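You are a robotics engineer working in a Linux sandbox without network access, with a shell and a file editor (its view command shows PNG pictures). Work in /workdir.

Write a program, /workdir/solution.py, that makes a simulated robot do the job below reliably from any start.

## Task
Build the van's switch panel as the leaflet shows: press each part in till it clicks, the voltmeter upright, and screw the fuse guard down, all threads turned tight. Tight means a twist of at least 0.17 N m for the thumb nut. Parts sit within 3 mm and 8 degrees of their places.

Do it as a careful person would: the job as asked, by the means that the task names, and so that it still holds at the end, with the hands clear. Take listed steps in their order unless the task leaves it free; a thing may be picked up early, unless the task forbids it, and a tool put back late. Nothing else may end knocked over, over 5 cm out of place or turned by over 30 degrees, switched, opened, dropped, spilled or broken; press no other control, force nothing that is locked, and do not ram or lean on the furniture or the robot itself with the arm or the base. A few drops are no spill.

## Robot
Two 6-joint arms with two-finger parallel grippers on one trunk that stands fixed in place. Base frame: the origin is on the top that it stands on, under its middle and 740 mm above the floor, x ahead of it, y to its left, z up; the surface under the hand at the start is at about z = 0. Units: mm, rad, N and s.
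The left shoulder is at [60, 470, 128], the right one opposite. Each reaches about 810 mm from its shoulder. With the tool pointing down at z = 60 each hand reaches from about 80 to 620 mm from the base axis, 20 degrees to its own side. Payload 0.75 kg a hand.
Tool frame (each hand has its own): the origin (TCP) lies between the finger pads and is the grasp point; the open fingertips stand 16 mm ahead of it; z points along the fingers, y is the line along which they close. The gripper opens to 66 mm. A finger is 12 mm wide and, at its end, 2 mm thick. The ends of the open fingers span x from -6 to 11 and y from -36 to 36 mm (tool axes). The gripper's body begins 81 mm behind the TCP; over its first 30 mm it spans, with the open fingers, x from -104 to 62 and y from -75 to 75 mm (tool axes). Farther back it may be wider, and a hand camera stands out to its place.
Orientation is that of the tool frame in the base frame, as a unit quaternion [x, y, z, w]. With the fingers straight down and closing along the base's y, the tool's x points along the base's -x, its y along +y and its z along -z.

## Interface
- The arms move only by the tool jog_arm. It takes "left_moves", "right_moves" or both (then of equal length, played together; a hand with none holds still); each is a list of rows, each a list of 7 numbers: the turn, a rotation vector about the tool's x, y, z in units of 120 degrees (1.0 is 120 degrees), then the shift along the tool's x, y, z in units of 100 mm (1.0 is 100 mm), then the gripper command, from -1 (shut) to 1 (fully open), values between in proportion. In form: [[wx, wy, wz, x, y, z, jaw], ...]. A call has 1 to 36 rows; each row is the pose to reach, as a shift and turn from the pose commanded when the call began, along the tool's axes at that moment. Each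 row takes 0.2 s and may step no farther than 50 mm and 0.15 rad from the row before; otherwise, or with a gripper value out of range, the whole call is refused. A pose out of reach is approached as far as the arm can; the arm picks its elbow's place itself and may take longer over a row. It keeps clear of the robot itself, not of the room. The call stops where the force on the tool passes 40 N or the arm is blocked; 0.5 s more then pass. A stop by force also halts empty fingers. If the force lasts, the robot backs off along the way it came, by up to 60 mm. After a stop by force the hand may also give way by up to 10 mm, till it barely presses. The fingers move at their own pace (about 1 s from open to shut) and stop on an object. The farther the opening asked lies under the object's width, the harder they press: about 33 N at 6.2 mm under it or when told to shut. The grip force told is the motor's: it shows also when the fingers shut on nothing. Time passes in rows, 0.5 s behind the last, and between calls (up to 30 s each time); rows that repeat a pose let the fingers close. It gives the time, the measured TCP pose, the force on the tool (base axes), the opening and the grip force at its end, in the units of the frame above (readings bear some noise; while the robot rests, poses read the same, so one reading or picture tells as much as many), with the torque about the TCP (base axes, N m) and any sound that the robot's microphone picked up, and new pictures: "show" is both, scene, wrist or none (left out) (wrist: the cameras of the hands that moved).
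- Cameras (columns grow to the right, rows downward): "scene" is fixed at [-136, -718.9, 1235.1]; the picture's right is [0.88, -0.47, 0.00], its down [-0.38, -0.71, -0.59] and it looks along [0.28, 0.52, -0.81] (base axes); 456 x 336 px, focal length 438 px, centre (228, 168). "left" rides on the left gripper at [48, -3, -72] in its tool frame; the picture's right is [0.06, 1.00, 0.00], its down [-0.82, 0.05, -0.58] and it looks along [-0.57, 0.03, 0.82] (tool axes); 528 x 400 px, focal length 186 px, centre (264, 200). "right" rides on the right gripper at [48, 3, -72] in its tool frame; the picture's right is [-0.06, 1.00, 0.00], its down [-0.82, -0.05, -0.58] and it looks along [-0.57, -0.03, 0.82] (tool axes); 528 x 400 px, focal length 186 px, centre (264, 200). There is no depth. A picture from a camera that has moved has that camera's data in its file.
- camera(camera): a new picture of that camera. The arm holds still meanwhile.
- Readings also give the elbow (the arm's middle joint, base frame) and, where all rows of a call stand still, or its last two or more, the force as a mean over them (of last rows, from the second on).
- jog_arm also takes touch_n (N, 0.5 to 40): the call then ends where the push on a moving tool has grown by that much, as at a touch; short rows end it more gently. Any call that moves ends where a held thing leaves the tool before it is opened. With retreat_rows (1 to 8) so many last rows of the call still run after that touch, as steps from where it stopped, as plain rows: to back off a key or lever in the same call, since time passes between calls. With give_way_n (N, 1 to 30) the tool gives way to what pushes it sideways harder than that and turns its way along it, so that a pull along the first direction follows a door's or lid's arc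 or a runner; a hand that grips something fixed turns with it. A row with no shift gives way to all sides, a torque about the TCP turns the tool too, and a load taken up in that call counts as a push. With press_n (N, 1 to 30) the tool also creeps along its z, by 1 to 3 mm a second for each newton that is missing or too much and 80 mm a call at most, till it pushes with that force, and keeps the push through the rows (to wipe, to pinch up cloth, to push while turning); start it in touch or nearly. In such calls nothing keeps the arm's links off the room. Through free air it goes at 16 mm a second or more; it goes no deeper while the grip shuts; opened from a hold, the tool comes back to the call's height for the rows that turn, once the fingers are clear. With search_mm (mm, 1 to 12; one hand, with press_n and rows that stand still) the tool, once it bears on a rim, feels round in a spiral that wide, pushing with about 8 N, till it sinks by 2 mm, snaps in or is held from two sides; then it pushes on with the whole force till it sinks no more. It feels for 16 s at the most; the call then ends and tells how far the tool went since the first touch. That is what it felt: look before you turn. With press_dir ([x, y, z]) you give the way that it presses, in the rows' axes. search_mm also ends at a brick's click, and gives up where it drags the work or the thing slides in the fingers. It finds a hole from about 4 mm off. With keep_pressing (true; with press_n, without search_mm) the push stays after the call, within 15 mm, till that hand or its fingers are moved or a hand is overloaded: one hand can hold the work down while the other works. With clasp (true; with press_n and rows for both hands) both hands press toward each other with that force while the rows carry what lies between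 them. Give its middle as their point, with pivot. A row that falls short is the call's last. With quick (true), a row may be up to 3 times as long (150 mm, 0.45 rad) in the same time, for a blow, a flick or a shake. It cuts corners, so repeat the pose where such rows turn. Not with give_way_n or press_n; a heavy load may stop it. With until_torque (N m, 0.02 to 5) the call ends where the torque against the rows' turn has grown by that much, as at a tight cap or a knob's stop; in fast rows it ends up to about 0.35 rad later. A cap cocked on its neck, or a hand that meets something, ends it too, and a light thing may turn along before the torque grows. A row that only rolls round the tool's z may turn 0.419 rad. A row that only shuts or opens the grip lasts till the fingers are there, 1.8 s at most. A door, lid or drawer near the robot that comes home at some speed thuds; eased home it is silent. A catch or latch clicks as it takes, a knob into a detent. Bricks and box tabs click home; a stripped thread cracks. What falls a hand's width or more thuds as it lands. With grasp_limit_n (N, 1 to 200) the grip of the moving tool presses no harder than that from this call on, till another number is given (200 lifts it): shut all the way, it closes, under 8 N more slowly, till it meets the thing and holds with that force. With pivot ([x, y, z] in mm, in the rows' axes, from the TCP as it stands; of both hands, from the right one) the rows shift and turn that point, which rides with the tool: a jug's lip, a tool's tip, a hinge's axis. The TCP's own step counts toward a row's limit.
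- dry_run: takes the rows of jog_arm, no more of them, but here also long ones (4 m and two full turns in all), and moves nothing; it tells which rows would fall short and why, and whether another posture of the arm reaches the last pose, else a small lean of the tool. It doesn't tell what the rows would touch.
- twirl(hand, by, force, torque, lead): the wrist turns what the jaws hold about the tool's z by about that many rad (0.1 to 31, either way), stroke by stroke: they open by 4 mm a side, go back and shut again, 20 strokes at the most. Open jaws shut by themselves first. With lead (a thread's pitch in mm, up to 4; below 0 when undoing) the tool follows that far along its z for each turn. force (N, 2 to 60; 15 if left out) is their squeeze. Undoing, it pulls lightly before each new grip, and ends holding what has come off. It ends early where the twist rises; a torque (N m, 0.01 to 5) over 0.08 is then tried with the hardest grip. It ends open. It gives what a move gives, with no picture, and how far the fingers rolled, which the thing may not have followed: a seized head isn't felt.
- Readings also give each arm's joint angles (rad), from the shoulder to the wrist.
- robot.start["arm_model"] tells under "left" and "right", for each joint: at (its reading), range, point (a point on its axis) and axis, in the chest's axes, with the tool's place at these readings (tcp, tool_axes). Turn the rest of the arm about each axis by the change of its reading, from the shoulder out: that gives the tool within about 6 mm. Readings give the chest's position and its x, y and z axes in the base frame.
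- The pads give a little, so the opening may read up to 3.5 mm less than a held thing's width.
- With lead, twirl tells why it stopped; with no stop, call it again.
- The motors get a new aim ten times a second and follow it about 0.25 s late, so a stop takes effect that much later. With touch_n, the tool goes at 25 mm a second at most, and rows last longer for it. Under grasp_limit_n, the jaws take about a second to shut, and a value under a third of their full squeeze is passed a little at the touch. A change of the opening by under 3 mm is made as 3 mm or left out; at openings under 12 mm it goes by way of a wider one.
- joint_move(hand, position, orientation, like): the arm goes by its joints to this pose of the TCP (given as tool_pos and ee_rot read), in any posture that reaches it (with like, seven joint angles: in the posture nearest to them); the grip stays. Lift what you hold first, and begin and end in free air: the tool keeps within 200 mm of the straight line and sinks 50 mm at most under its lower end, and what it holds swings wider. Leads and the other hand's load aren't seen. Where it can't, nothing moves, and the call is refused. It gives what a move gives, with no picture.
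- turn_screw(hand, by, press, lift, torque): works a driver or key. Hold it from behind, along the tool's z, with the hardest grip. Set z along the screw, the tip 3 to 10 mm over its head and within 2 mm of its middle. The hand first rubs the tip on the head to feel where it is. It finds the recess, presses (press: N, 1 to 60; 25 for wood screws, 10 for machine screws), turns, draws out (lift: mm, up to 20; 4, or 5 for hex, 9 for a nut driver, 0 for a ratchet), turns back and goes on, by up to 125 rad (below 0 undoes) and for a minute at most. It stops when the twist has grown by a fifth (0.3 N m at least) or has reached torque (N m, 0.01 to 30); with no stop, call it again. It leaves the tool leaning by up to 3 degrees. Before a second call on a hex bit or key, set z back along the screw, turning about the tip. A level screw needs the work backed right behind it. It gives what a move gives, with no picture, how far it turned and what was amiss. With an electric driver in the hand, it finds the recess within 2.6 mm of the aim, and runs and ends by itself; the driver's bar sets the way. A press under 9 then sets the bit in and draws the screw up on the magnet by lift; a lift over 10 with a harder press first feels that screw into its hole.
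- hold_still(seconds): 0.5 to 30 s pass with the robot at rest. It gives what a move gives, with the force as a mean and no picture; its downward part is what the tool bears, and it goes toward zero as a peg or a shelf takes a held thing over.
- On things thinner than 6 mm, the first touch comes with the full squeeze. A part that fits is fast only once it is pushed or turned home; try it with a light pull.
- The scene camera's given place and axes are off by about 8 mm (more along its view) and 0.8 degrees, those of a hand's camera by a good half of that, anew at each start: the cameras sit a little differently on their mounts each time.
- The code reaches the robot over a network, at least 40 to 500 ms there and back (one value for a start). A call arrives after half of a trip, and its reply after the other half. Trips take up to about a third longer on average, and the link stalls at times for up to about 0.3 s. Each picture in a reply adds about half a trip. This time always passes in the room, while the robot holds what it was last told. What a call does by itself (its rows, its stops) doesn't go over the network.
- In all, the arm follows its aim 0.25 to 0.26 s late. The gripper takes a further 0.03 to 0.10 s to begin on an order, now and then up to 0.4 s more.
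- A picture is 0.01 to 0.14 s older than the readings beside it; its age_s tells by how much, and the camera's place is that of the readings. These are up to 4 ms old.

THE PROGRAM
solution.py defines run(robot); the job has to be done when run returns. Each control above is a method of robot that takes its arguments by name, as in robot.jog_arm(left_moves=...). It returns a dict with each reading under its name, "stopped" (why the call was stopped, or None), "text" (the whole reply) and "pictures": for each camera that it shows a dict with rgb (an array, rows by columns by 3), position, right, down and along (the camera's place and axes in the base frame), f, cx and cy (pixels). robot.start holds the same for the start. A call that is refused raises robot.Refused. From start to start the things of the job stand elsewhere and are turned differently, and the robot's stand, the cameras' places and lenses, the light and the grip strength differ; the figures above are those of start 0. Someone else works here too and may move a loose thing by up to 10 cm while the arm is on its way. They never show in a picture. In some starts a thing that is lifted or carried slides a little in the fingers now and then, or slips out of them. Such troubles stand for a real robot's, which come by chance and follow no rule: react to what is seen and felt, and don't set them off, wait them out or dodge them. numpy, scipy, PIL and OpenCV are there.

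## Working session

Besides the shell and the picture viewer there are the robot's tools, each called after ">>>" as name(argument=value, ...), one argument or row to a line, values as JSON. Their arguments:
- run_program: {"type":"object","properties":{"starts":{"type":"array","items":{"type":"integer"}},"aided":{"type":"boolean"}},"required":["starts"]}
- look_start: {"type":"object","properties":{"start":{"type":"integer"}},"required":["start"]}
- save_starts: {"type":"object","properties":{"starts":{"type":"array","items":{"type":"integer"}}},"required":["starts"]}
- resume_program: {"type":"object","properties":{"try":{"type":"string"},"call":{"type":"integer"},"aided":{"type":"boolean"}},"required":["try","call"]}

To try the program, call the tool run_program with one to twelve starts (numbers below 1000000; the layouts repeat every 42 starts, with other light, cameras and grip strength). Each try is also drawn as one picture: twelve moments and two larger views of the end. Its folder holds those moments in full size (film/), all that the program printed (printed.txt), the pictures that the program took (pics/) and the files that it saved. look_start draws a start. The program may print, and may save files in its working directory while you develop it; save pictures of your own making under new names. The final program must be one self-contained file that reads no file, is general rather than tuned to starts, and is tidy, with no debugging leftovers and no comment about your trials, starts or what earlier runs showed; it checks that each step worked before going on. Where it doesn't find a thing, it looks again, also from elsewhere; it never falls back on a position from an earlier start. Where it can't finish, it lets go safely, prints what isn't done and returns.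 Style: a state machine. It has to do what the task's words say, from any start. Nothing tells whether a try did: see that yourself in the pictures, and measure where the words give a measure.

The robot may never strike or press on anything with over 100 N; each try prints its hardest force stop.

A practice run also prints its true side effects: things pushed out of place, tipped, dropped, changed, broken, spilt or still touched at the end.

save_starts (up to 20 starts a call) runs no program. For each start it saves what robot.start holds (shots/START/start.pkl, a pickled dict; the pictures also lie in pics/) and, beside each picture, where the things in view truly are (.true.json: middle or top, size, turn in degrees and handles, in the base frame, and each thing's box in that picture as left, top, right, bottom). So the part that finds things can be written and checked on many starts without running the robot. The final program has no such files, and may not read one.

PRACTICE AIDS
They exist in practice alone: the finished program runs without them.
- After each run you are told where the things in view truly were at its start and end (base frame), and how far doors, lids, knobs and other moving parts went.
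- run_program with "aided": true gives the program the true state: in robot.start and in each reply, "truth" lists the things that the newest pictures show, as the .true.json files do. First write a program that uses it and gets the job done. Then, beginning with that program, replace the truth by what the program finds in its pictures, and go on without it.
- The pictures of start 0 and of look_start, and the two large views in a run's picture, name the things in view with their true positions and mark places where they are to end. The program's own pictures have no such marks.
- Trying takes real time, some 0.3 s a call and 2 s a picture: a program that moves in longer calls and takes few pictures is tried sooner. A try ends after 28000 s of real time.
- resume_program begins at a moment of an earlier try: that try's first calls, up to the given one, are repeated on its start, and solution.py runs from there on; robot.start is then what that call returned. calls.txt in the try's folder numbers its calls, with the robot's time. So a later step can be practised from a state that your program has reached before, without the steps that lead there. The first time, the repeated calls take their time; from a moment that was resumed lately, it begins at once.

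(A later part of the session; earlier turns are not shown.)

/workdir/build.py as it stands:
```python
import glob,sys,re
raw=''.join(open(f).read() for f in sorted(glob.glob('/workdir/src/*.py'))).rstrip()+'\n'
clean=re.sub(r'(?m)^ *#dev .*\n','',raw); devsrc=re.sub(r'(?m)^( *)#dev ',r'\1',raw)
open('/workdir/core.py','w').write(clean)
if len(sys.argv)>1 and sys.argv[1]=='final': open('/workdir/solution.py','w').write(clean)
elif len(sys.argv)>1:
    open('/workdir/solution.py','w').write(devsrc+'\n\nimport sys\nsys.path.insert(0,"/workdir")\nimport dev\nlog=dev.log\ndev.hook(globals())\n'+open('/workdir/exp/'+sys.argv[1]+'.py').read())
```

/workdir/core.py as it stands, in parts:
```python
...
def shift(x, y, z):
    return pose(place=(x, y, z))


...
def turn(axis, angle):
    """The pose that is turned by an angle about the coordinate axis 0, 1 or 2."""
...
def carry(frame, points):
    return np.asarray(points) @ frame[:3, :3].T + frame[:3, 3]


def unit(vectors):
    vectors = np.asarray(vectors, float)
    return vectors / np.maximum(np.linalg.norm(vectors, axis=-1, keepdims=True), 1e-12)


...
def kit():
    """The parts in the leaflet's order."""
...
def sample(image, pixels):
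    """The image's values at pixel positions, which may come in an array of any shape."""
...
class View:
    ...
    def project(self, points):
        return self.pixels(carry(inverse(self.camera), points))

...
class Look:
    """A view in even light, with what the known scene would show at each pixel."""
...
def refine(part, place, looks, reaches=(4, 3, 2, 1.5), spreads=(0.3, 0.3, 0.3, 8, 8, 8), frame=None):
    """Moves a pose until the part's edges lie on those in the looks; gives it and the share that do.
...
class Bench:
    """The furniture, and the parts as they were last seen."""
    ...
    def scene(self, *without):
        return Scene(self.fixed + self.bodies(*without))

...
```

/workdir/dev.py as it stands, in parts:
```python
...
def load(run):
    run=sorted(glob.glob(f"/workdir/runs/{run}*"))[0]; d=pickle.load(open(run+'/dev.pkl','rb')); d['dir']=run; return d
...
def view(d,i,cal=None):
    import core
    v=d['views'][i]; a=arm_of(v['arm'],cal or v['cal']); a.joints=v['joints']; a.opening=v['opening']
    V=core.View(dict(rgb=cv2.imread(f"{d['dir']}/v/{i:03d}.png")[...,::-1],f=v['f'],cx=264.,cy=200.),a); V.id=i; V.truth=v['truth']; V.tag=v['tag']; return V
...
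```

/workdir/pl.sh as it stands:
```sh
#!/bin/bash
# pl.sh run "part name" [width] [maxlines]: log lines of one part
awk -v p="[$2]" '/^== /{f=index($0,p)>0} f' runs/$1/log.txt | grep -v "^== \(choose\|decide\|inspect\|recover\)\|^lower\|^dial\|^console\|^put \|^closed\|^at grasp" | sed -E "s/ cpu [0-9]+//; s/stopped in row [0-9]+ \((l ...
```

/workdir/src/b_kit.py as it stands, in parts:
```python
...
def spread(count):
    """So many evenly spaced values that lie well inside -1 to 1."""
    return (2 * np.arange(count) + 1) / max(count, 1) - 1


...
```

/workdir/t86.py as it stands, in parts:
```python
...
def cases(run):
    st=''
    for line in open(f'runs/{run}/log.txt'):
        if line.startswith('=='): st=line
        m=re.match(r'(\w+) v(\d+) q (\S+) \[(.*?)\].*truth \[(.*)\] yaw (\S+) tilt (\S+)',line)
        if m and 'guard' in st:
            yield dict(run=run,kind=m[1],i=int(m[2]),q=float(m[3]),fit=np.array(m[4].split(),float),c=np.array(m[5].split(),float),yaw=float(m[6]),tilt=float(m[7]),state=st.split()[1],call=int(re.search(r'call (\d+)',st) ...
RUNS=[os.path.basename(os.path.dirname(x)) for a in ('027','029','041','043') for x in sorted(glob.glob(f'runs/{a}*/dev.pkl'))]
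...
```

```bash
cd /workdir && cat src/h_plan.py; cat dev.py; cat exp/gd.py; cat t86.py
```

```text
# ----------------------------------------------------------------------------------------------
# Choosing grasps
# ----------------------------------------------------------------------------------------------

APPROACH, LIFT, FINGER_ROOM = 32.0, 30.0, 10.0
REST_SPOTS = ([(-112, y) for y in range(-240, 241, 60)] + [(-195, y) for y in (-120, -40, 40, 120)]
              + [(x, y) for x in (-50, 40) for y in (-290, -225, 225, 290)])
REGRASP_EFFORT, STEEPEST_LEAN = 3.0, 57.0


@dataclass(eq=False)
class Grasp:
    """The tool's pose in a part's frame, the part's width between the fingers, and their room around it.

    Only a square grasp, with the pads flat on the part, is fit to take it to its seat.
    """
    tool: np.ndarray
    width: float
    room: float = FINGER_ROOM
    square: bool = True

    @property
    def tilt(self):
        return lean(-self.tool[:3, 2])


def grasp_at(frame, depth, width, middle=PAD_MIDDLE):
    """The grasp along a frame's x, from its z, with its origin so deep behind the fingertips."""
    return Grasp(frame @ turn_deg(2, 90) @ DOWN @ shift(-middle, 0, depth - FINGERTIP), width)


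def grasps_of(part):
    """Grasps across the guard, and along the x of other parts, so that these can be tipped upright."""
    if part.kind == "guard":
        return [grasp_at(shift(-32, 0, 0) @ turn_deg(2, -90) @ turn_deg(0, tilt), 5, GUARD[1])
                for tilt in (0, -12, 12, -24, 24)]
    grasps = []
    for tilt in np.arange(180, -180, -15 if part.round else -7.5):
        tilted = turn_deg(0, tilt)
        sine, cosine = tilted[2, 1:3]
        if part.kind == "rocker":
            grasps.append(grasp_at(shift(0, 0, 6.2) @ tilted, 7, 43.2))
        elif part.kind == "fuse":
            aside = np.sign(sine) * (1.9 - 5 * abs(cosine)) * (abs(sine) > 0.3)
            grasps.append(grasp_at(shift(0, aside, 4.4 - 2.4 * cosine) @ tilted, 0, 18.9))
        elif part.kind == "module" and abs(tilt) < 120:
            grasps.append(grasp_at(shift(0, 0, 11.5) @ tilted, 6, 35.6))
        elif part.kind == "module":
            grasps.append(grasp_at(shift(0, 0, -9) @ tilted, 5, 27.7))
        elif part.kind == "knob":
            grasps.append(grasp_at(tilted, 4, 24))
        else:
            grasps.append(grasp_at(shift(0, 0, 1.5) @ tilted, 5, 25, PAD_MIDDLE if tilt else 0))
    return grasps


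def makeshift_grasps(part):
    """For a part in a tight spot: the usual grasps with less room, and pinches from above any way round."""
    less = shift(0, 0, 0 if part.kind == "fuse" else -2.5)
    grasps = [Grasp(grasp.tool @ less, grasp.width, FINGER_ROOM / 2) for grasp in grasps_of(part)]
    ground = max(carry(part.place, part.hull)[:, 2].min(), floor_height(part.place[:3, 3]))
    depth = min(4, part.place[2, 3] - ground - 0.4)
    for yaw, aside, tilt in itertools.product(range(0, 360, 15), (0, -4, 4), (0, -20, 20, -38, 38)):
        frame = shift(*part.place[:3, 3]) @ turn_deg(2, yaw) @ shift(0, aside, 0)
        across = carry(inverse(frame) @ part.place, part.hull)[:, 0]
        frame = frame @ shift((across.min() + across.max()) / 2, 0, abs(tilt) / 12) @ turn_deg(0, tilt)
        if np.ptp(across) < FULL_OPENING - FINGER_ROOM:
            grasps.append(Grasp(grasp_at(inverse(part.place) @ frame, depth, 0).tool, np.ptp(across), 6, False))
    return grasps


def alike_turns(part, place):
    """The turns about its own axis, in degrees, that leave a part's shape as it is."""
    if not part.round:
        return 0, 180
    return np.degrees(np.arctan2(-place[2, 0], place[2, 1])) + np.arange(0, 360, 15)


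def standing(part, turned, height):
    """A turned pose of a part, with its lowest point at some height."""
    return shift(0, 0, height - carry(turned, part.hull)[:, 2].min()) @ turned


def effort(arm, scene, tool, opening, gap, margin=4.0):
    """How awkward it is to have the open hand at a pose and to come and go; infinite if it cannot be."""
    if lean(-tool[:3, 2]) > STEEPEST_LEAN:
        return np.inf
    postures = []
    for place in (tool, tool @ shift(0, 0, -APPROACH), shift(0, 0, LIFT) @ tool):
        postures.append(arm.posture(place, opening))
        if postures[-1] is None or abs(postures[-1] - postures[0]).max() > 0.6:
            return np.inf
    fingers = scene.slack(moved(tool, finger_pair(opening)), 6)
    if fingers < gap or scene.slack(moved(tool, BODY_BALLS), 5) < margin or arm.slack(scene, postures[1], opening, 5, False) < margin:
        return np.inf
    q = postures[0]
    return ((lean(-tool[:3, 2]) / 45) ** 2 + max(0, 0.5 - arm.linkage.room(q)) * 3 + max(0, 0.7 - q[4]) * 2
            + max(0, -0.3 - q[2]) + max(0, gap + 2 - fingers) / 3)


def easiest(ways):
    """Of tuples that begin with an effort, the one with the least; None if none can be done."""
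    return min((way for way in ways if np.isfinite(way[0])), key=lambda way: way[0], default=None)


class Planner:
    """Finds the ways to take one part to its seat: at once, or by putting it down in a better pose."""

    def __init__(self, arms, bench, part, held=False):
        self.arms, self.part = arms, part
        self.scene = bench.scene(part)
        self.grasps = grasps_of(part)
        self.gap = -0.2 if part.kind == "fuse" else 0.8
        self.held = held
        self.steepest = {"nut": 4, "module": 22, "knob": 22}.get(part.kind, 62) + 3 * held
        self.seat_way, self.rest_way, self.outlook = map(cache, (self.seat_way, self.rest_way, self.outlook))

    def effort(self, arm, grasp, place):
        """The grasp that the hand has in fact is allowed closer to things than the planned ones."""
        gap, margin = (self.gap - 1.5, 0.5) if self.held and grasp not in self.grasps else (self.gap, 4.0)
        return effort(arm, self.scene, place @ grasp.tool, grasp.width + grasp.room, gap, margin)

    def seat_way(self, arm, grasp, dial):
        """(effort, pose) of the best way round in which to hold the part to its seat, or None."""
        part = self.part
        if not grasp.square or grasp.tilt > self.steepest:
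            return None
        turns = alike_turns(part, part.seat) if dial is None else (-dial,)
        return easiest((1.5 * self.effort(arm, grasp, shift(0, 0, part.leeway) @ seat), seat)
                       for seat in (part.seat @ turn_deg(2, angle) for angle in turns))

    def outlook(self, spot, yaw, tilt):
        """The effort that remains once the part rests in a pose; infinite if there is no room for it."""
        place = settled(self.part, shift(*spot, 30) @ turn_deg(2, yaw) @ turn_deg(0, tilt))
        balls = moved(shift(0, 0, 3) @ place, self.part.balls)
        if self.scene.slack(balls, 3) < 2.9 or np.ptp(floor_height(balls[:, :3] + (0, 0, 100))) > 0:
            return np.inf
        picks = self.picks(self.grasps, place, None)
        way = self.direct(picks) or easiest((8 + cost + grasp.tilt / 10 + abs(spot[1]) / 100,)
                                            for cost, _, grasp, _, _ in picks)
        return REGRASP_EFFORT + way[0] if way else np.inf

    def rests(self, arm, grasp, tilt):
        """The ways to let go of the part so that it comes to rest with some tilt: (effort, pose)."""
        part = self.part
        releases = [(0, 0), (0, 4)] if part.kind == "guard" else [(0, 0), (6, 0), (-6, 0), (12, 0), (-12, 0), (0, 4)]
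        tipped = [(abs(askew) / 12 + drop / 2, standing(part, turn_deg(0, tilt + askew), drop)) for askew, drop in releases]
        for spot, yaw in itertools.product(REST_SPOTS, range(0, 360, 30)):
            stand = shift(*spot, floor_height(np.r_[spot, 100])) @ turn_deg(2, yaw)
            for cost, place in tipped:
                cost += self.effort(arm, grasp, stand @ place)
                if np.isfinite(cost):
                    alike_yaw = 0 if part.round and tilt == 0 else (yaw + 180 * (tilt < 0)) % (360 if tilt else 180)
                    yield cost + self.outlook(spot, alike_yaw, abs(tilt)), stand @ place
                    break

    def rest_way(self, arm, grasp):
        """(effort, pose) of the best place in which to let go of the part for another grasp, or None."""
        upright = None if self.part.kind == "fuse" else easiest(self.rests(arm, grasp, 0))
        if upright or self.part.kind == "guard":
            return upright
        return easiest(way for tilt in (90, -90) for way in self.rests(arm, grasp, tilt))

    def makeshift_rest(self, arm, grasp):
        """(effort, pose) of a place in which to set the part down however it hangs in the fingers, or None."""
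        ways = []
        for spot, yaw, tilt in itertools.product(REST_SPOTS, range(0, 360, 45), (0, -25, 25)):
            hanging = turn_deg(2, yaw) @ turn_deg(1, tilt) @ DOWN @ inverse(grasp.tool)
            hanging[:3, 3] = (*spot, 0)
            place = standing(self.part, hanging, floor_height(np.r_[spot, 100]) + 3)
            if self.scene.slack(moved(shift(0, 0, 12) @ place, self.part.balls), 15) > 14:
                ways.append((self.effort(arm, grasp, place) + 20, place))
        return easiest(ways)

    def picks(self, grasps, place, dial):
        """Each way to pick the part up from a pose: (effort, arm, grasp, alike pose, dial)."""
        picks = []
        for grasp in grasps:
            for angle in alike_turns(self.part, place) if grasp.square else (0,):
                alike = place @ turn_deg(2, angle)
                tool = alike @ grasp.tool
                if lean(-tool[:3, 2]) <= STEEPEST_LEAN and abs(tool[2, 1]) < (0.3 if self.part.round else 0.8):
                    picks += [(self.effort(arm, grasp, alike) + 3 * abs(tool[2, 1]), arm, grasp, alike,
                               None if dial is None else dial - angle) for arm in self.arms]
        return [pick for pick in picks if np.isfinite(pick[0])]

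    def direct(self, picks):
        """The best of some picks after which the part can go straight to its seat, or None."""
        return easiest((cost + way[0], arm, grasp, alike, dial) for cost, arm, grasp, alike, dial in picks
                       if (way := self.seat_way(arm, grasp, dial)))

    @staticmethod
    def varied(picks):
        """The easiest picks that differ in the arm, the tilt or the side that the camera is on."""
        kinds = {}
        for pick in sorted(picks, key=lambda pick: pick[0]):
            _, arm, grasp, _, _ = pick
            kinds.setdefault((arm, round(grasp.tilt / 15 + 0.1), grasp.tool[2, 0] > 0), pick)
        return kinds.values()

    def fresh(self, picks):
        """Picks made dearer for each like one that was tried on the part, and dropped after three."""
        for cost, arm, grasp, alike, dial in picks:
            steps = [difference(tool, alike @ grasp.tool) for tool in self.part.picks]
            tries = sum(length(step[:3]) < 0.3 and length(step[3:]) < 20 for step in steps)
            if tries < 3:
                yield cost + 1.5 * tries ** 2, arm, grasp, alike, dial

    def pick(self):
        """The pick to begin with, or None. As a last resort the fingers may brush what lies around."""
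        part = self.part
        for grasps, overlap in ((self.grasps, 0), (makeshift_grasps(part), 0), (makeshift_grasps(part), 1.2)):
            self.gap -= overlap
            picks = list(self.fresh(self.picks(grasps, part.place, part.dial)))
            best = self.direct(picks)
            bound = REGRASP_EFFORT + (3 if part.kind == "fuse" else 0.5)
            for cost, arm, grasp, alike, dial in self.varied(picks):
                if best is None or cost + bound < best[0]:
                    way = self.rest_way(arm, grasp) or not grasp.square and self.makeshift_rest(arm, grasp)
                    best = easiest(filter(None, [best, way and (cost + way[0], arm, grasp, alike, dial)]))
            if best:
                return best
        return None


"""development hooks: logging of views, truth"""
import pickle,numpy as np,cv2,os,time,glob
np.set_printoptions(linewidth=200,suppress=True,precision=2)
VIEWS=[]; STATE={'truth':{},'tag':'','n':0}
class Rec:
    def __init__(s,r): s.r=r; s.start=r.start; s.Refused=r.Refused; s.note(r.start); STATE['start']={k:v for k,v in r.start.items()}; os.makedirs('v',exist_ok=True)
    def note(s,rep):
        if rep.get('truth'): STATE['truth']=rep['truth']
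    def __getattr__(s,n):
        f=getattr(s.r,n)
        def g(**k):
            rep=f(**k); s.note(rep); STATE['n']+=1; STATE['t']=rep.get('t',STATE.get('t')); return rep
        return g
def hook(G):
    V=G['View']; init=V.__init__
    def new(self,picture,arm):
        init(self,picture,arm); self.id=len(VIEWS)
        cv2.imwrite(f'v/{self.id:03d}.png',np.asarray(picture['rgb'])[...,::-1],[cv2.IMWRITE_PNG_COMPRESSION,1])
        VIEWS.append(dict(id=self.id,arm=arm.name,joints=self.joints,opening=self.opening,f=self.focal,tool=self.tool,camera=self.camera,tag=STATE['tag'],truth=STATE['truth'],call=STATE['n'],cal=(arm.offsets.copy(),arm.mount_error.copy(),arm.base.copy(),arm.given_mount)))
    V.__init__=new
def tag(t): STATE['tag']=t
def save(**k): pickle.dump(dict(views=VIEWS,**k),open('dev.pkl','wb'))
def load(run):
    run=sorted(glob.glob(f"/workdir/runs/{run}*"))[0]; d=pickle.load(open(run+'/dev.pkl','rb')); d['dir']=run; return d
def arm_of(name,cal):
    import core
    class R: start=pickle.load(open('/workdir/shots/0/start.pkl','rb'))
    a=core.Arm(R,name,[]); a.offsets,a.mount_error,a.base,a.given_mount=cal; return a
def view(d,i,cal=None):
    import core
    v=d['views'][i]; a=arm_of(v['arm'],cal or v['cal']); a.joints=v['joints']; a.opening=v['opening']
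    V=core.View(dict(rgb=cv2.imread(f"{d['dir']}/v/{i:03d}.png")[...,::-1],f=v['f'],cx=264.,cy=200.),a); V.id=i; V.truth=v['truth']; V.tag=v['tag']; return V
def log(*a): print(*a,file=open('log.txt','a'))

def mark(name,arms,bench,**extra):
    st=dict(arms={a.name:{k:v for k,v in vars(a).items() if k not in('robot','linkage','reply','sightings')} for a in arms},parts=[{k:v for k,v in vars(p).items() if k in('place','done','dial','seat')} for p in bench.parts],foot=bench.foot,start=STATE['start'],extra=extra,truth=STATE['truth'])
    pickle.dump(st,open(f'mark_{name}.pkl','wb')); log('MARK',name,'call',STATE['n'])
def restore(G,robot,path):
    st=pickle.load(open(glob.glob('/workdir/runs/'+path)[0],'rb')); STATE['start']=st['start']; STATE['truth']=st['truth']
    class R: start=st['start']
    arms=[]
    for n,v in st['arms'].items():
        a=G['Arm'](R,n); vars(a).update(v); a.robot=robot; a.take_readings(robot.start); arms.append(a)
    b=G['Bench'](st['foot']); b.foot=st['foot']
    for p,v in zip(b.parts,st['parts']): vars(p).update(v)
    return arms,b,st['extra']

# ---- job-level hooks
import io,sys
G={}
_hook=hook
def hook(g): G.update(g); G['_g']=g; _hook(g)
class _P(pickle.Pickler):
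    def persistent_id(s,o):
        if isinstance(o,Rec): return 'robot'
        if isinstance(o,type) and G['_g'].get(o.__name__) is o and o.__module__ not in('collections','builtins') and not o.__module__.startswith('scipy'): return 'class '+o.__name__
    def reducer_override(s,o):
        c=type(o)
        if G['_g'].get(c.__name__) is c and c.__module__!='collections' and not c.__module__.startswith('scipy'):
            v=dict(vars(o))
            if c.__name__=='Arm': v.pop('reply',None); v['sightings']=[]
            if c.__name__=='Part': v={k:x for k,x in v.items() if k not in('hull','undersides','balls')}
            return _new,(c,),v
        return NotImplemented
def _new(c): return object.__new__(c)
def state(job,st):
    n=st.__name__; STATE['tag']=(job.part.name if job.part else '')+' '+n
    log(f"== {n} [{job.part.name if job.part else ''}] call {STATE['n']} t {STATE.get('t')} cpu {time.process_time():.0f} view {len(VIEWS)}")
    os.makedirs('m',exist_ok=True)
    if not os.path.exists(f"m/{STATE['n']}.pkl"):
        with open(f"m/{STATE['n']}.pkl",'wb') as f: _P(f).dump(dict(job=job,state=n,truth=STATE['truth']))
    if STATE.get('stop') and STATE['stop'](job,n): raise SystemExit
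def unpickle(path,robot,g):
    class U(pickle.Unpickler):
        def persistent_load(s,p): return robot if p=='robot' else g.get(p[6:],g['Job'])
    return U(open(glob.glob(path)[0],'rb')).load()
def resume(robot,run,call):
    g=G['_g']; d=unpickle(f'/workdir/runs/{run}*/m/{call}.pkl',robot,g); job=d['job']; STATE['n']=call; STATE['truth']=d['truth']
    for a in job.arms: a.take_readings(robot.start)
    fresh=g['Bench'](np.mean([a.base for a in job.arms],axis=0)); job.bench.fixed=fresh.fixed
    for p,f in zip(job.bench.parts,fresh.parts):
        for k,v in vars(f).items():
            if k not in('place','dial','done','decoys') or k not in vars(p): setattr(p,k,v)
    return job,getattr(job,d['state'])
NAMES={'rocker':'rocker module','fuse':'blade fuse','nut':'thumb nut','knob':'dimmer knob','guard':'fuse guard','voltmeter':'voltmeter','charger':'charging module','outlet':'outlet module'}
def truth(part,place):
    T=STATE['truth']
    if not T: return ''
    for t in T:
        if t['name'] in('switch console','switch kit board'): STATE['O']=np.array([340,t['centre'][1],0])
    if 'O' not in STATE: return ''
    T=[t for t in T if t['name']==NAMES.get(part.kind,NAMES.get(part.name))]
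    if not T: return ''
    t=min(T,key=lambda t:np.linalg.norm(t['centre']-STATE['O']-place[:3,3])); return f"truth {t['centre']-STATE['O']} yaw {t['yaw']} tilt {t['tilt']}"
def draw(part,P,look,size=150):
    from crop import crop
    import copy
    g=G['_g'] if G else vars(__import__('core')); carry=g['carry']
    V=copy.copy(look.view); V.rgb=look.rgb.clip(0,255); im,f=crop(V,P[:3,3],1.3*np.linalg.norm(part.half[1:] if part.round else part.half),size*(2 if part.kind=='guard' else 1)); im=(255*(im/255.)**.7).astype(np.uint8)
    eye=(g['inverse'](P)@V.camera)[:3,3]; pts=np.vstack([s.edges(eye,1.5 if part.kind!='guard' else 3)[0] for s in part.solids]); pts=pts[(1-g['first_hit'](part.solids,eye,pts-eye)[1])*np.linalg.norm(eye)<.5]
    for p in f(V.project(carry(P,pts))): cv2.circle(im,tuple(np.round(p*16).astype(int).clip(-1e6,1e6).astype(int)),7,(0,255,0) if 'red' in part.name or 'orange' in part.name else (0,0,255),-1,cv2.LINE_AA,4)
    return im
def fit(kind,part,place,looks,quality,*more):
    looks=looks if isinstance(looks,list) else [looks]; os.makedirs('f',exist_ok=True)
    for L in looks:
        try: cv2.imwrite(f'f/{L.view.id:03d}_{kind}_{quality:.2f}.png',draw(part,place,L))
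        except Exception as e: pass
    log(kind,f'v{looks[0].view.id if looks else None} q {quality:.2f}',place[:3,3].round(1),*more,truth(part,place))
def parts(bench): log('lost:',[p.name for p in bench.lost()])
def reply(arm,*more):
    r=arm.reply; log('reply',r['stopped'],{k:v for k,v in r.items() if not k.startswith(('left_','right_','chest','stopped')) and k not in('text','t','truth','pictures')},arm.force,arm.opening,*more)
def short(arm):
    for k,v in arm.reply.items():
        if 'out of reach' in k: log('SHORT',k[:20],v,arm.joints-arm.aim)
import os
START=int(os.getcwd().split('start')[-1])
OFFS=[(0,0,0)]*3+[(0,0,.8),(0,0,-.8),(1.5,0,0),(-1.5,0,0),(0,0,1.4),(0,0,-1.4),(0,1.5,0),(0,-1.5,0),(2.5,0,0),(-2.5,0,0),(0,0,2.2),(0,0,-2.2)]
class Exp(Job):
    n=0; retry=False
    def lower(self,heights):
        self.arm.glide(self.at_goal(self.part.entry + 3), 4)
        m0=difference(self.goal@shift(0,0,self.part.entry+3),self.held_place())
        self.arm.settle(self.at_goal(self.part.entry + 3))
        m1=difference(self.goal@shift(0,0,self.part.entry+3),self.held_place())
        log('MISS before',np.degrees(m0[:3]),m0[3:],'after',np.degrees(m1[:3]),m1[3:])
        return self.arm.lower(self.at_goal(0), heights)
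    def feel_in(self):
        part=self.part; off=(0,0,0) if self.retry or self.n>=len(OFFS) else OFFS[self.n]
        self.goal=self.goal@shift(off[0],off[1],0)@shift(-32,0,0)@turn_deg(2,off[2])@shift(32,0,0)
        h=h0=self.lower([part.entry - 2.5, *np.arange(part.entry - 5, part.leeway, -4), part.leeway]); hs=[]
        self.look(); t0=dev.truth(part,part.seat)
        if START%2:
            for _ in range(2):
                if h>part.surely_in:
                    self.arm.feel_in(4,10); dev.reply(self.arm); self.check_grip(self.look()); h=(self.held_place()-self.goal)[2,3]; hs.append((round(h,1),dev.truth(part,part.seat)))
        log('RESULT',self.n,'retry' if self.retry else off,round(h0,1),t0,hs,[t['centre'] for t in dev.STATE['truth'] if t['name']=='switch console'])
        if not self.retry: self.n+=1
        self.retry=h>part.surely_in
        if not self.retry and self.n<=len(OFFS):
            self.insertions=0; self.setbacks.clear(); self.arm.relax(); self.arm.withdraw((0,0,LIFT)); raise Again()
        return h
    def insert(self):
        try: return Job.insert(self)
        except Again: return self.decide
    def choose(self):
        for p in self.bench.parts:
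            if p.kind!='guard': p.done=True
        return Job.choose(self)
class Again(Exception): pass
def run(robot):
    robot=dev.Rec(robot); job=Exp(robot); dev.G['_g']['Exp']=Exp
    dev.STATE['stop']=lambda j,n: (dev.STATE.get('t') or 0)>1300
    try: job.run(job.calibrate)
    except SystemExit: pass
    finally: dev.save()
"""guard cases: (run, kind, view ids, fitted centre, truth pose)"""
import os; os.environ['OMP_NUM_THREADS']='1'
import dev,core,glob,pickle,re,sys,numpy as np,cv2
from core import *
G=dict(vars(core)); G['Exp']=core.Job
def cases(run):
    st=''
    for line in open(f'runs/{run}/log.txt'):
        if line.startswith('=='): st=line
        m=re.match(r'(\w+) v(\d+) q (\S+) \[(.*?)\].*truth \[(.*)\] yaw (\S+) tilt (\S+)',line)
        if m and 'guard' in st:
            yield dict(run=run,kind=m[1],i=int(m[2]),q=float(m[3]),fit=np.array(m[4].split(),float),c=np.array(m[5].split(),float),yaw=float(m[6]),tilt=float(m[7]),state=st.split()[1],call=int(re.search(r'call (\d+)',st)[1]),v0=int(re.search(r'view (\d+)',st)[1]))
RUNS=[os.path.basename(os.path.dirname(x)) for a in ('027','029','041','043') for x in sorted(glob.glob(f'runs/{a}*/dev.pkl'))]
if __name__=='__main__':
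    for r in RUNS:
        out=[]
        for c in list(cases(r))[:6]:
            a=np.radians(c['yaw']); e=c['fit']-c['c']; out.append(f"{c['kind'][0]}{c['q']:.2f}:{e[0]*np.cos(a)+e[1]*np.sin(a):+.0f}")
        if out: print(r,*out)
```

```bash
cd /workdir && for s in 108 118; do echo "--- $s"; grep -n -B12 -A3 "guard felt at" runs/043_start$s/log.txt | cut -c1-170 | tail -70; done
```

```text
--- 108
493-lower 22.5 [ 0.3  -0.03 21.27] [-0.8  0.   0.6]
494-lower 20.0 [-0.48  0.27 19.95] [-0.2 -0.4  0.8]
495-lower 16.0 [ 0.05  0.66 15.95] [0.5 0.3 1.1]
496-lower 12.0 [ 0.64  1.01 12.18] [0.3 0.4 1.6]
497-lower 8.0 [-0.17  0.23  6.78] [-1.1  0.   0.3]
498-lower 4.0 [0.53 0.85 3.97] [0.2 1.1 0.1]
499-lower 1 [0.34 0.46 0.49] [ 0.8  0.6 -0.2]
500-RESULT 15 (0, 0, 0) 0.5 truth [-45.  49.  63.] yaw -90.0 tilt 0 [] [[340.0, -20.0, 45.0]]
501-== feel_guard [guard] call 693 t 1205.5 cpu 73 view 158
502-lower 20 [-0.56 -1.26 19.83] [-1.3 -3.6 -1.1]
503-lower 14 [ 0.62 -0.39 13.42] [2.1 5.4 0.5]
504-lower 9 [ 0.79  0.59 11.72] [0.6 3.2 0.8]
505:guard felt at 11.716248884461777
506-SETBACK it does not lie on the console
507-== recover [guard] call 701 t 1221.5 cpu 73 view 158
508-== choose [guard] call 704 t 1225.8 cpu 73 view 158
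509-== locate [guard] call 704 t 1225.8 cpu 73 view 158
510-close v158 q 0.38 [-45.4  48.8  62.3] [ 0.38 -0.56 -0.27] 2 truth [-46.  49.  62.] yaw -90.0 tilt 0
511-== feel_guard [guard] call 711 t 1260.4 cpu 74 view 161
512-lower 20 [ 0.44  0.77 19.31] [ 0.2 -0.6  0.3]
513-lower 14 [-0.79  0.01 13.14] [-0.4  1.8 -0.5]
514-lower 9 [-0.78 -0.26  9.39] [ 1.3 -0.7  1.1]
515-lower 5 [-0.49  0.95  4.14] [-0.5  1.3  0.8]
516-lower 2 [-0.19  0.54  2.18] [-0.1 -0.5  0.6]
517-lower -1 [0.47 0.42 0.33] [-0.4  0.5  7. ]
518-lower -3 [0.36 0.41 0.35] [ 0.8  2.9 10.3]
519:guard felt at 0.3491369624922811
520-== done [guard] call 723 t 1279.5 cpu 74 view 161
521-== choose [guard] call 723 t 1279.5 cpu 74 view 161
522-== finish [] call 723 t 1279.5 cpu 74 view 161
--- 118
503-MISS before [ 0.25 -0.12  0.24] [ 0.51 -0.5  -0.11] after [ 0.02 -0.07  0.38] [ 0.03 -0.6   0.3 ]
504-lower 22.5 [-0.54  0.2  22.11] [0.3 0.5 0.5]
505-lower 20.0 [-0.09  0.28 20.33] [0.5 0.1 0.6]
506-lower 16.0 [ 0.33  0.34 16.94] [-0.2 -1.   0.2]
507-lower 12.0 [ 0.   -0.25 11.98] [-0.2  0.6 -0.2]
508-lower 8.0 [0.26 0.12 7.31] [ 0.   0.8 -0.1]
509-lower 4.0 [-0.2  -0.33  2.49] [ 0.5 -0.9 -0.3]
510-lower 1 [0.14 0.18 2.62] [-0.8 -0.2  0.2]
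511-RESULT 16 retry 2.6 truth [-46.  50.  65.] yaw -90.0 tilt 0 [] [[340.0, -20.0, 45.0]]
512-== feel_guard [guard] call 714 t 1091.5 cpu 77 view 162
513-lower 20 [-0.1   0.37 20.16] [3.  4.5 0.7]
514-lower 14 [-0.02  0.33 16.17] [ 1.5  3.6 -0.1]
515:guard felt at 16.170077403192153
516-SETBACK it does not lie on the console
517-== recover [guard] call 723 t 1116.5 cpu 77 view 162
518-== choose [guard] call 726 t 1120.2 cpu 77 view 162
519-== locate [guard] call 726 t 1120.2 cpu 77 view 162
520-close v162 q 0.50 [-46.2  49.6  61.9] [ 0.85  0.61 -2.08] 1 truth [-47.  50.  62.] yaw -90.0 tilt 0
521-== feel_guard [guard] call 733 t 1151.5 cpu 78 view 165
522-lower 20 [-0.44  0.05 20.73] [0.3 0.5 1.3]
523-lower 14 [ 1.29  0.07 13.94] [ 0.3 -0.6  1.3]
524-lower 9 [ 0.15 -0.51 10.27] [-0.1  0.1  0.2]
525-lower 5 [0.33 0.55 2.06] [ 0.2 -1.2  1. ]
526-lower 2 [-0.54  0.76  0.3 ] [ 0.2 -1.   0.2]
527-lower -1 [-0.54  0.34  0.08] [-1.2  0.8  8.8]
528-lower -3 [0.01 0.11 0.21] [-1.1  0.7  8.4]
529:guard felt at 0.20528131570756614
530-== done [guard] call 745 t 1170.4 cpu 78 view 165
531-== choose [guard] call 745 t 1170.4 cpu 78 view 165
532-== finish [] call 745 t 1170.4 cpu 78 view 165
```

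```bash
cd /workdir && ./pl.sh 041_start97 guard 200 40; ls runs/041_start97/f | tail -20; cat sheet.py; cat crop.py
```

```text
== locate 762 t 1636.8 view 151
close v151 q 0.76 [64.6 -309.8 17.5] [0.5 0.2 0.1] 0 truth [65. -310. 18.] yaw -88.0 tilt 0
== pick 768 t 1668.9 view 154
plan 0.0 right tilt 0 lean 0 True 10.0
pre v154 q 0.76 [64.7 -310.1 17.7] [0.0 -0.4 -0.3] truth [65. -310. 18.] yaw -88.0 tilt 0
hand v155 q 0.62 [65.6 -309.4 47.4] [-0. 0. 0. -0.1 0.1 -0.0] 25.1 truth [66. -309. 48.] yaw -88.0 tilt 0
decide 0.0 [-46. 49.5 62.] 0.188671168887679
== insert 783 t 1696.6 view 156
hand v156 q 0.42 [-44.6 50.1 93.4] [0. 0. -0. -0.0 -0.0 -0.0] 25.0 truth [-45. 50. 93.] yaw 90.0 tilt 0
seat v157 q 0.53 [-45.5 49.9 61.7] [0.0 -0. 0. 0.4 -0.5 -0.3] truth [-45. 49. 62.] yaw 90.0 tilt 0
== done 804 t 1729.0 view 158
158_close_0.81.png
159_close_0.81.png
160_close_0.81.png
161_pre_0.79.png
162_hand_0.67.png
163_hand_0.82.png
164_close_0.69.png
165_close_0.69.png
166_close_0.69.png
167_pre_0.72.png
168_hand_0.72.png
169_hand_0.73.png
170_tight_0.34.png
171_close_0.80.png
172_close_0.80.png
173_close_0.80.png
174_pre_0.74.png
175_hand_0.69.png
176_hand_0.63.png
177_tight_0.30.png
import cv2,sys,numpy as np
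def sheet(files,cols,out,scale=1.0,labels=None,interp=cv2.INTER_AREA):
    ims=[]
    for i,f in enumerate(files):
        im=cv2.imread(f) if isinstance(f,str) else f.copy()
        if scale!=1: im=cv2.resize(im,None,fx=scale,fy=scale,interpolation=interp if scale<1 else cv2.INTER_CUBIC)
        lab=labels[i] if labels else (f[-28:] if isinstance(f,str) else str(i))
        cv2.putText(im,str(lab),(3,14),cv2.FONT_HERSHEY_SIMPLEX,0.45,(0,0,0),3);cv2.putText(im,str(lab),(3,14),cv2.FONT_HERSHEY_SIMPLEX,0.45,(0,255,255),1)
        ims.append(im)
    h=max(i.shape[0] for i in ims);w=max(i.shape[1] for i in ims)
    rows=(len(ims)+cols-1)//cols
    S=np.zeros((rows*h,cols*w,3),np.uint8)
    for i,im in enumerate(ims): S[i//cols*h:i//cols*h+im.shape[0],i%cols*w:i%cols*w+im.shape[1]]=im
    cv2.imwrite(out,S)
if __name__=='__main__':
    sheet(sys.argv[4:],int(sys.argv[1]),sys.argv[3],float(sys.argv[2]))
import dev,core,cv2,numpy as np
from sheet import sheet
def crop(V,c,half=30,size=260):
    px=V.project(np.array(c,float)); dist=core.carry(core.inverse(V.camera),np.array(c,float))[2]; h=half*V.focal/dist
    s=size/(2*h); M=np.array([[s,0,size/2-s*(px[0]-.5)-.5],[0,s,size/2-s*(px[1]-.5)-.5]])
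    return cv2.warpAffine(V.rgb.astype(np.uint8)[...,::-1].copy(),M,(size,size),flags=cv2.INTER_CUBIC),lambda p:(p-px)*s+size/2-.5
if __name__=='__main__':
    d=dev.load('010'); ims=[];lab=[]
    for i in list(range(40,67)):
        V=dev.view(d,i,d['cal'][d['views'][i]['arm']]); ims.append(crop(V,V.tag[1],30,200)[0]); lab.append(i)
    sheet(ims,6,'view/a.png',1,lab)
    ims=[];lab=[]
    for i in list(range(67,85))+list(range(34,40)):
        V=dev.view(d,i,d['cal'][d['views'][i]['arm']]); ims.append(crop(V,V.tag[1],22 if i>60 else 35,200)[0]); lab.append(i)
    sheet(ims,6,'view/b.png',1,lab)
```

```bash
cd /workdir && python3 sheet.py 3 1 view/a.png runs/041_start97/v/{151,152,154,155,156,157}.png
```

```text
(no output)
```

View /workdir/view/a.png

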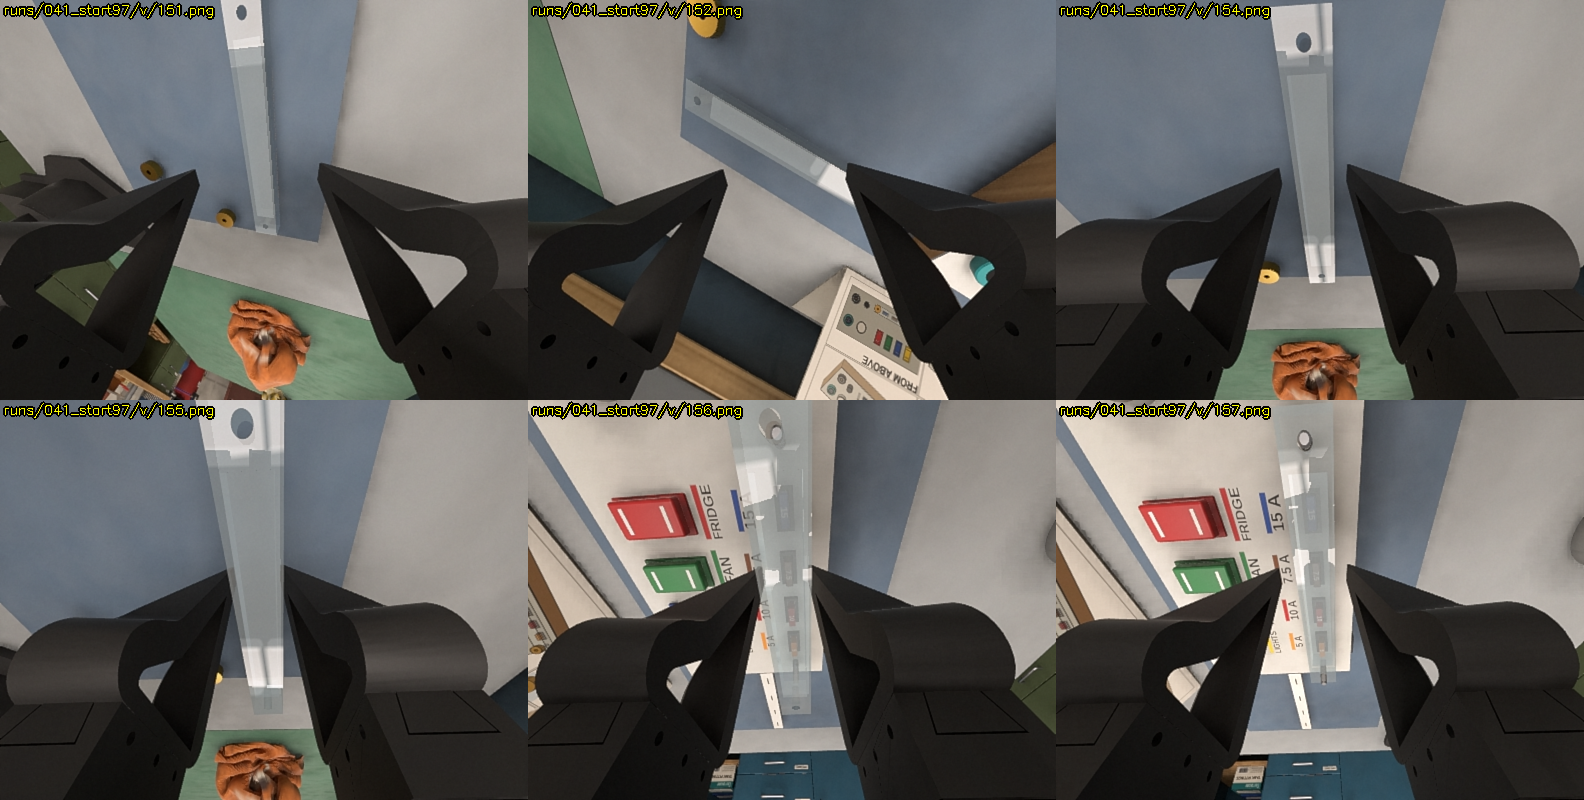

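```bash
cd /workdir && ls runs/042_start108/pics | grep png | tail -42 | tr '\n' ' '; cat runs/042_start108/printed.txt | tail; tail -5 runs/042_start108/calls.txt | cut -c1-200
```

```text
611_left.png 615_left.png 628_left.png 645_left.png 647_left.png 648_left.png 652_left.png 661_left.png 666_left.png 678_left.png 699_left.png 700_left.png 701_left.png 706_left.png 718_left.png 721_left.png 733_left.png 753_right.png 754_right.png 755_right.png 758_right.png 765_right.png 768_right.png 779_right.png 781_right.png 782_right.png 783_right.png 787_right.png 796_right.png 798_right.png 805_right.png 806_right.png 808_right.png 813_left.png 825_left.png 830_left.png 933_right.png 934_right.png 935_right.png 939_right.png 951_right.png 955_right.png The panel is built.
973 2271.6 s jog_arm
974 2273.8 s jog_arm
975 2274.8 s joint_move
976 2282.9 s jog_arm
977 2286.2 s jog_arm
```

```bash
cd /workdir && python3 sheet.py 4 0.72 view/a.png runs/042_start108/pics/{753,754,755,758,765,768,779,781}_right.png
```

```text
(no output)
```

View /workdir/view/a.png

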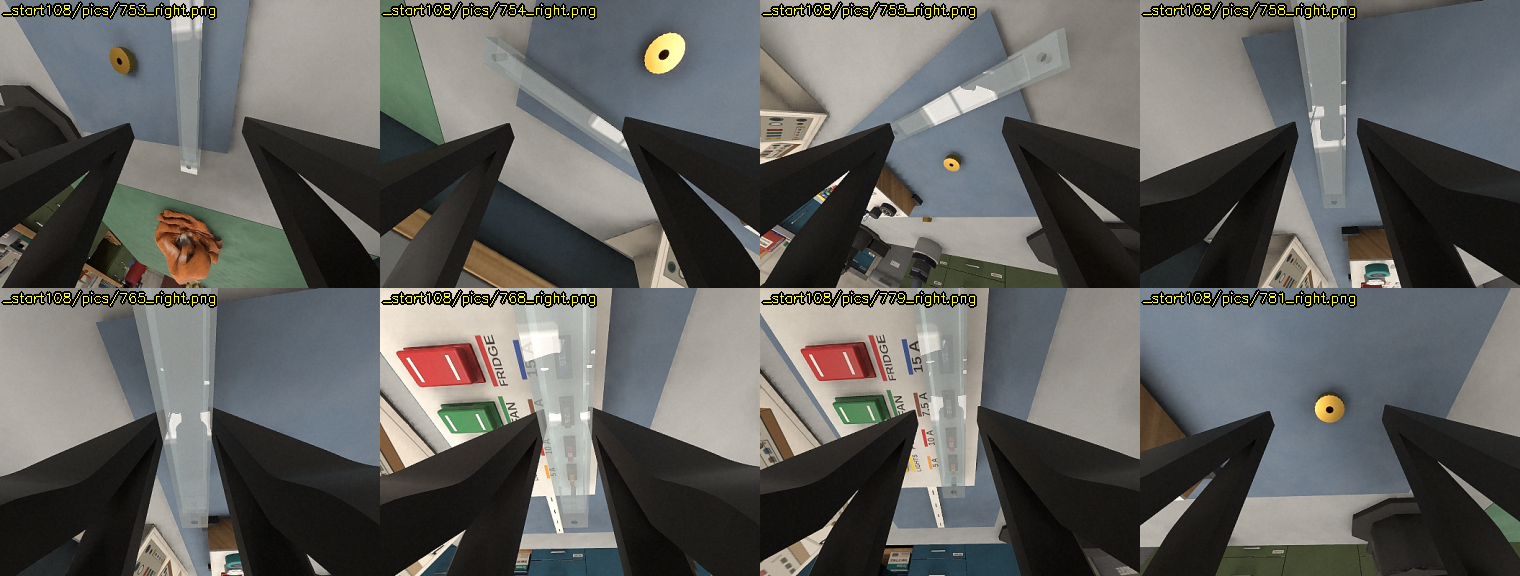

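```bash
cd /workdir
cp -r src src_v9; python3 build.py full >/dev/null; cat t84.py; cat ed.py
cat > t87.py <<'EOF'
"""lengthwise scan test"""
from t86 import *
def marks():
    ring = np.array([(np.cos(a), np.sin(a), 0) for a in np.pi * spread(20)])
    m = [[(x, 0, 9) + 3.2 * out, out] for x in (-90.5, 90.5) for out in ring]
    m += [[(x, y, 9), (1, 0, 0)] for x in (-102.5, 102.5) for y in spread(10) * 11]
    return np.array(m).transpose(1,0,2)
P,N=marks()
def scan(place,views,xs,cap=0.8,base=0.45):
    tot=0
    for V in views:
        pts=carry(place,P+xs[:,None,None]*(1,0,0)); px=V.project(pts); n=unit(V.project(pts+0.1*N@place[:3,:3].T)-px)
        a,b=(np.sqrt(sample(V.rgb,px+s*n).clip(0)) for s in(-1.2,1.2))
        ok=(sample(V.free,px+2*n)>.99)&(sample(V.free,px-2*n)>.99)
        tot=tot+((np.minimum(np.linalg.norm(a-b,axis=-1)/cap,1)-base)*ok).sum(1)
    return tot
if __name__=='__main__':
    xs=np.arange(-30,30.1,.5)
    for r in RUNS:
        d=None; out=[]
        for c in cases(r):
            if c['tilt']>3 or c['kind']=='seat' or np.linalg.norm(c['fit']-c['c'])>20: continue
            if len(out)>7: break
            d=d or dev.load(r)
            ids=range(c['i'],c['i']+(3 if c['kind']=='close' else 1))
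            views=[dev.view(d,i) for i in ids]
            a=np.radians(c['yaw']); u=np.array([np.cos(a),np.sin(a),0]); e=(c['c']-c['fit'])@u
            place=shift(*(c['fit']+e*u))@turn(2,a)
            if c['kind']!='close': continue
            place,_=refine(kit()[12],place,[Look(V,Bench(np.array([-340,0,0])).scene()) for V in views],spreads=(.01,.01,.03,.5,2,1))
            s=scan(place,views,xs); b=s.argmax(); out.append(f"{c['kind'][0]}{c['q']:.2f} {xs[b]:+.1f} {s[b]:.0f}/{s[abs(xs-xs[b])>4].max():.0f}")
        if out: print(r,' | '.join(out))
EOF
python3 t87.py
```

```text
"""bore_down on all close looks at the knob"""
import os; os.environ['OMP_NUM_THREADS']='1'
import dev,core,glob,pickle,re,sys,numpy as np
from core import *
G=dict(vars(core)); G['Exp']=core.Job
def test(run):
    out=[]
    d=pickle.load(open(f'runs/{run}/dev.pkl','rb')); d['dir']='runs/'+run
    marks=sorted(int(os.path.basename(f)[:-4]) for f in glob.glob(d['dir']+'/m/*.pkl')); st=''; n=0
    for line in open(d['dir']+'/log.txt'):
        if line.startswith('=='): st=line
        m=re.match(r'close v(\d+) q (\S+) \[(.*?)\].*truth \[(.*)\] yaw (\S+) tilt (\S+)',line)
        if not m or 'knob' not in st or n>=4: continue
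        n+=1
        c=int(re.search(r'call (\d+)',st)[1]); v0=int(re.search(r'view (\d+)',st)[1])
        job=dev.unpickle(f"{d['dir']}/m/{c}.pkl",None,G)['job']
        ids=[v['id'] for v in d['views'][v0:v0+4] if v['tag'].endswith('locate')][:3]
        B=job.bench; B.fixed=furniture(np.mean([a.base for a in job.arms],axis=0))
        for p,f in zip(B.parts,kit()): p.solids=f.solids
        part=[p for p in B.parts if p.kind=='knob'][0]
        if part.place is None: continue
        looks=B.looks([dev.view(d,i) for i in ids])
        B.confirm(part,looks,0.12)
        if part.place is None: out.append(f'{run} {ids} lost'); continue
        looks=B.amid_others(part,looks); place,_=fit_at_rest(part,part.place,looks)
        ring = np.array([(np.cos(angle), np.sin(angle), 0) for angle in np.pi * spread(16)]); det=[]
        for look,end in itertools.product(looks,(-1,1)):
            face = place @ shift(0, 0, end * part.half[2])
            facing = end * unit(look.view.camera[:3, 3] - face[:3, 3]) @ face[:3, 2]
            middle, rim = (carry(face, np.vstack([radius * ring for radius in radii])) for radii in ((1, 2, 3), (6.5, 8)))
            if facing > 0.25 and look.open_to(middle).all():
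                inner, outer = (sample(look.rgb, look.view.project(points)).mean(1) for points in (middle, rim))
                det.append((end,round(float(facing),2),round(float(1 - np.percentile(inner, 20) / np.median(outer)),2)))
        new=bore_down(part,place,looks)
        out.append(f"{run} {ids} truth tilt {m[6]} fit {lean(place[:3,2]):.0f} -> {lean(new[:3,2]):.0f} {det}")
    return '\n'.join(out)
if __name__=='__main__':
    from multiprocessing import Pool
    R=[os.path.basename(os.path.dirname(x)) for a in sys.argv[1:] for x in sorted(glob.glob(f'runs/{a}/dev.pkl'))]
    with Pool(2) as P:
        for s in P.imap(test,R): print(s,flush=True)
def sub(path,old,new,count=1):
    p='/workdir/src/'+path+'.py'; s=open(p).read()
    assert s.count(old)>=1,('missing',path,old[:70])
    assert count==0 or s.count(old)==count,('many',path,old[:70],s.count(old))
    open(p,'w').write(s.replace(old,new))
def cut(path,start,end,new):
    """replace from start up to (not including) end"""
    p='/workdir/src/'+path+'.py'; s=open(p).read(); assert s.count(start)==1,('start',path,start,s.count(start))
    i=s.index(start); j=s.index(end,i+1) if end else len(s); open(p,'w').write(s[:i]+new+s[j:])
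027_start26 c0.71 -0.5 72/6
027_start3 c0.53 +0.5 74/-1
029_start46 c0.68 +0.0 65/9 | c0.14 +0.5 55/22 | c-0.01 +14.5 27/24
029_start47 c0.71 +0.0 66/7
029_start48 c0.57 +0.0 51/-14
029_start58 c0.59 +0.5 62/-1
029_start62 c0.54 -0.5 76/12
029_start63 c0.63 -0.5 58/-12
029_start69 c0.58 +0.5 81/3
029_start7 c0.52 +0.0 65/-1
029_start77 c0.71 +0.0 69/8
041_start102 c0.41 -0.5 57/-2
041_start107 c0.68 +0.0 78/-8
041_start93 c0.63 -0.5 68/-8
041_start95 c0.70 +0.0 54/-4
041_start97 c0.76 +0.0 60/-1
041_start98 c0.83 +0.5 54/7
041_start99 c0.70 +0.0 57/1
043_start108 c0.68 +0.0 46/4 | c0.72 +0.0 68/18 | c0.70 +0.0 67/20 | c0.69 +0.0 72/13 | c0.38 +1.0 66/43
043_start109 c0.75 +0.0 69/6 | c0.40 -0.5 48/-3 | c0.45 +10.5 53/-5 | c0.47 +9.0 58/9
043_start118 c0.75 +0.0 64/-8 | c0.75 +0.5 68/3 | c0.80 +0.5 73/2 | c0.50 +0.5 75/31
043_start120 c0.18 +0.5 35/-5
043_start123 c0.61 +0.0 69/-3
043_start46 c0.69 +0.0 67/8 | c0.39 +0.0 61/-14 | c0.30 +0.0 57/-4 | c0.30 +0.0 52/-15 | c0.33 +0.0 72/-10 | c0.33 +0.0 48/-4 | c0.29 +0.0 67/-12
043_start93 c0.62 -0.5 68/-9 | c0.30 -4.5 67/4
```

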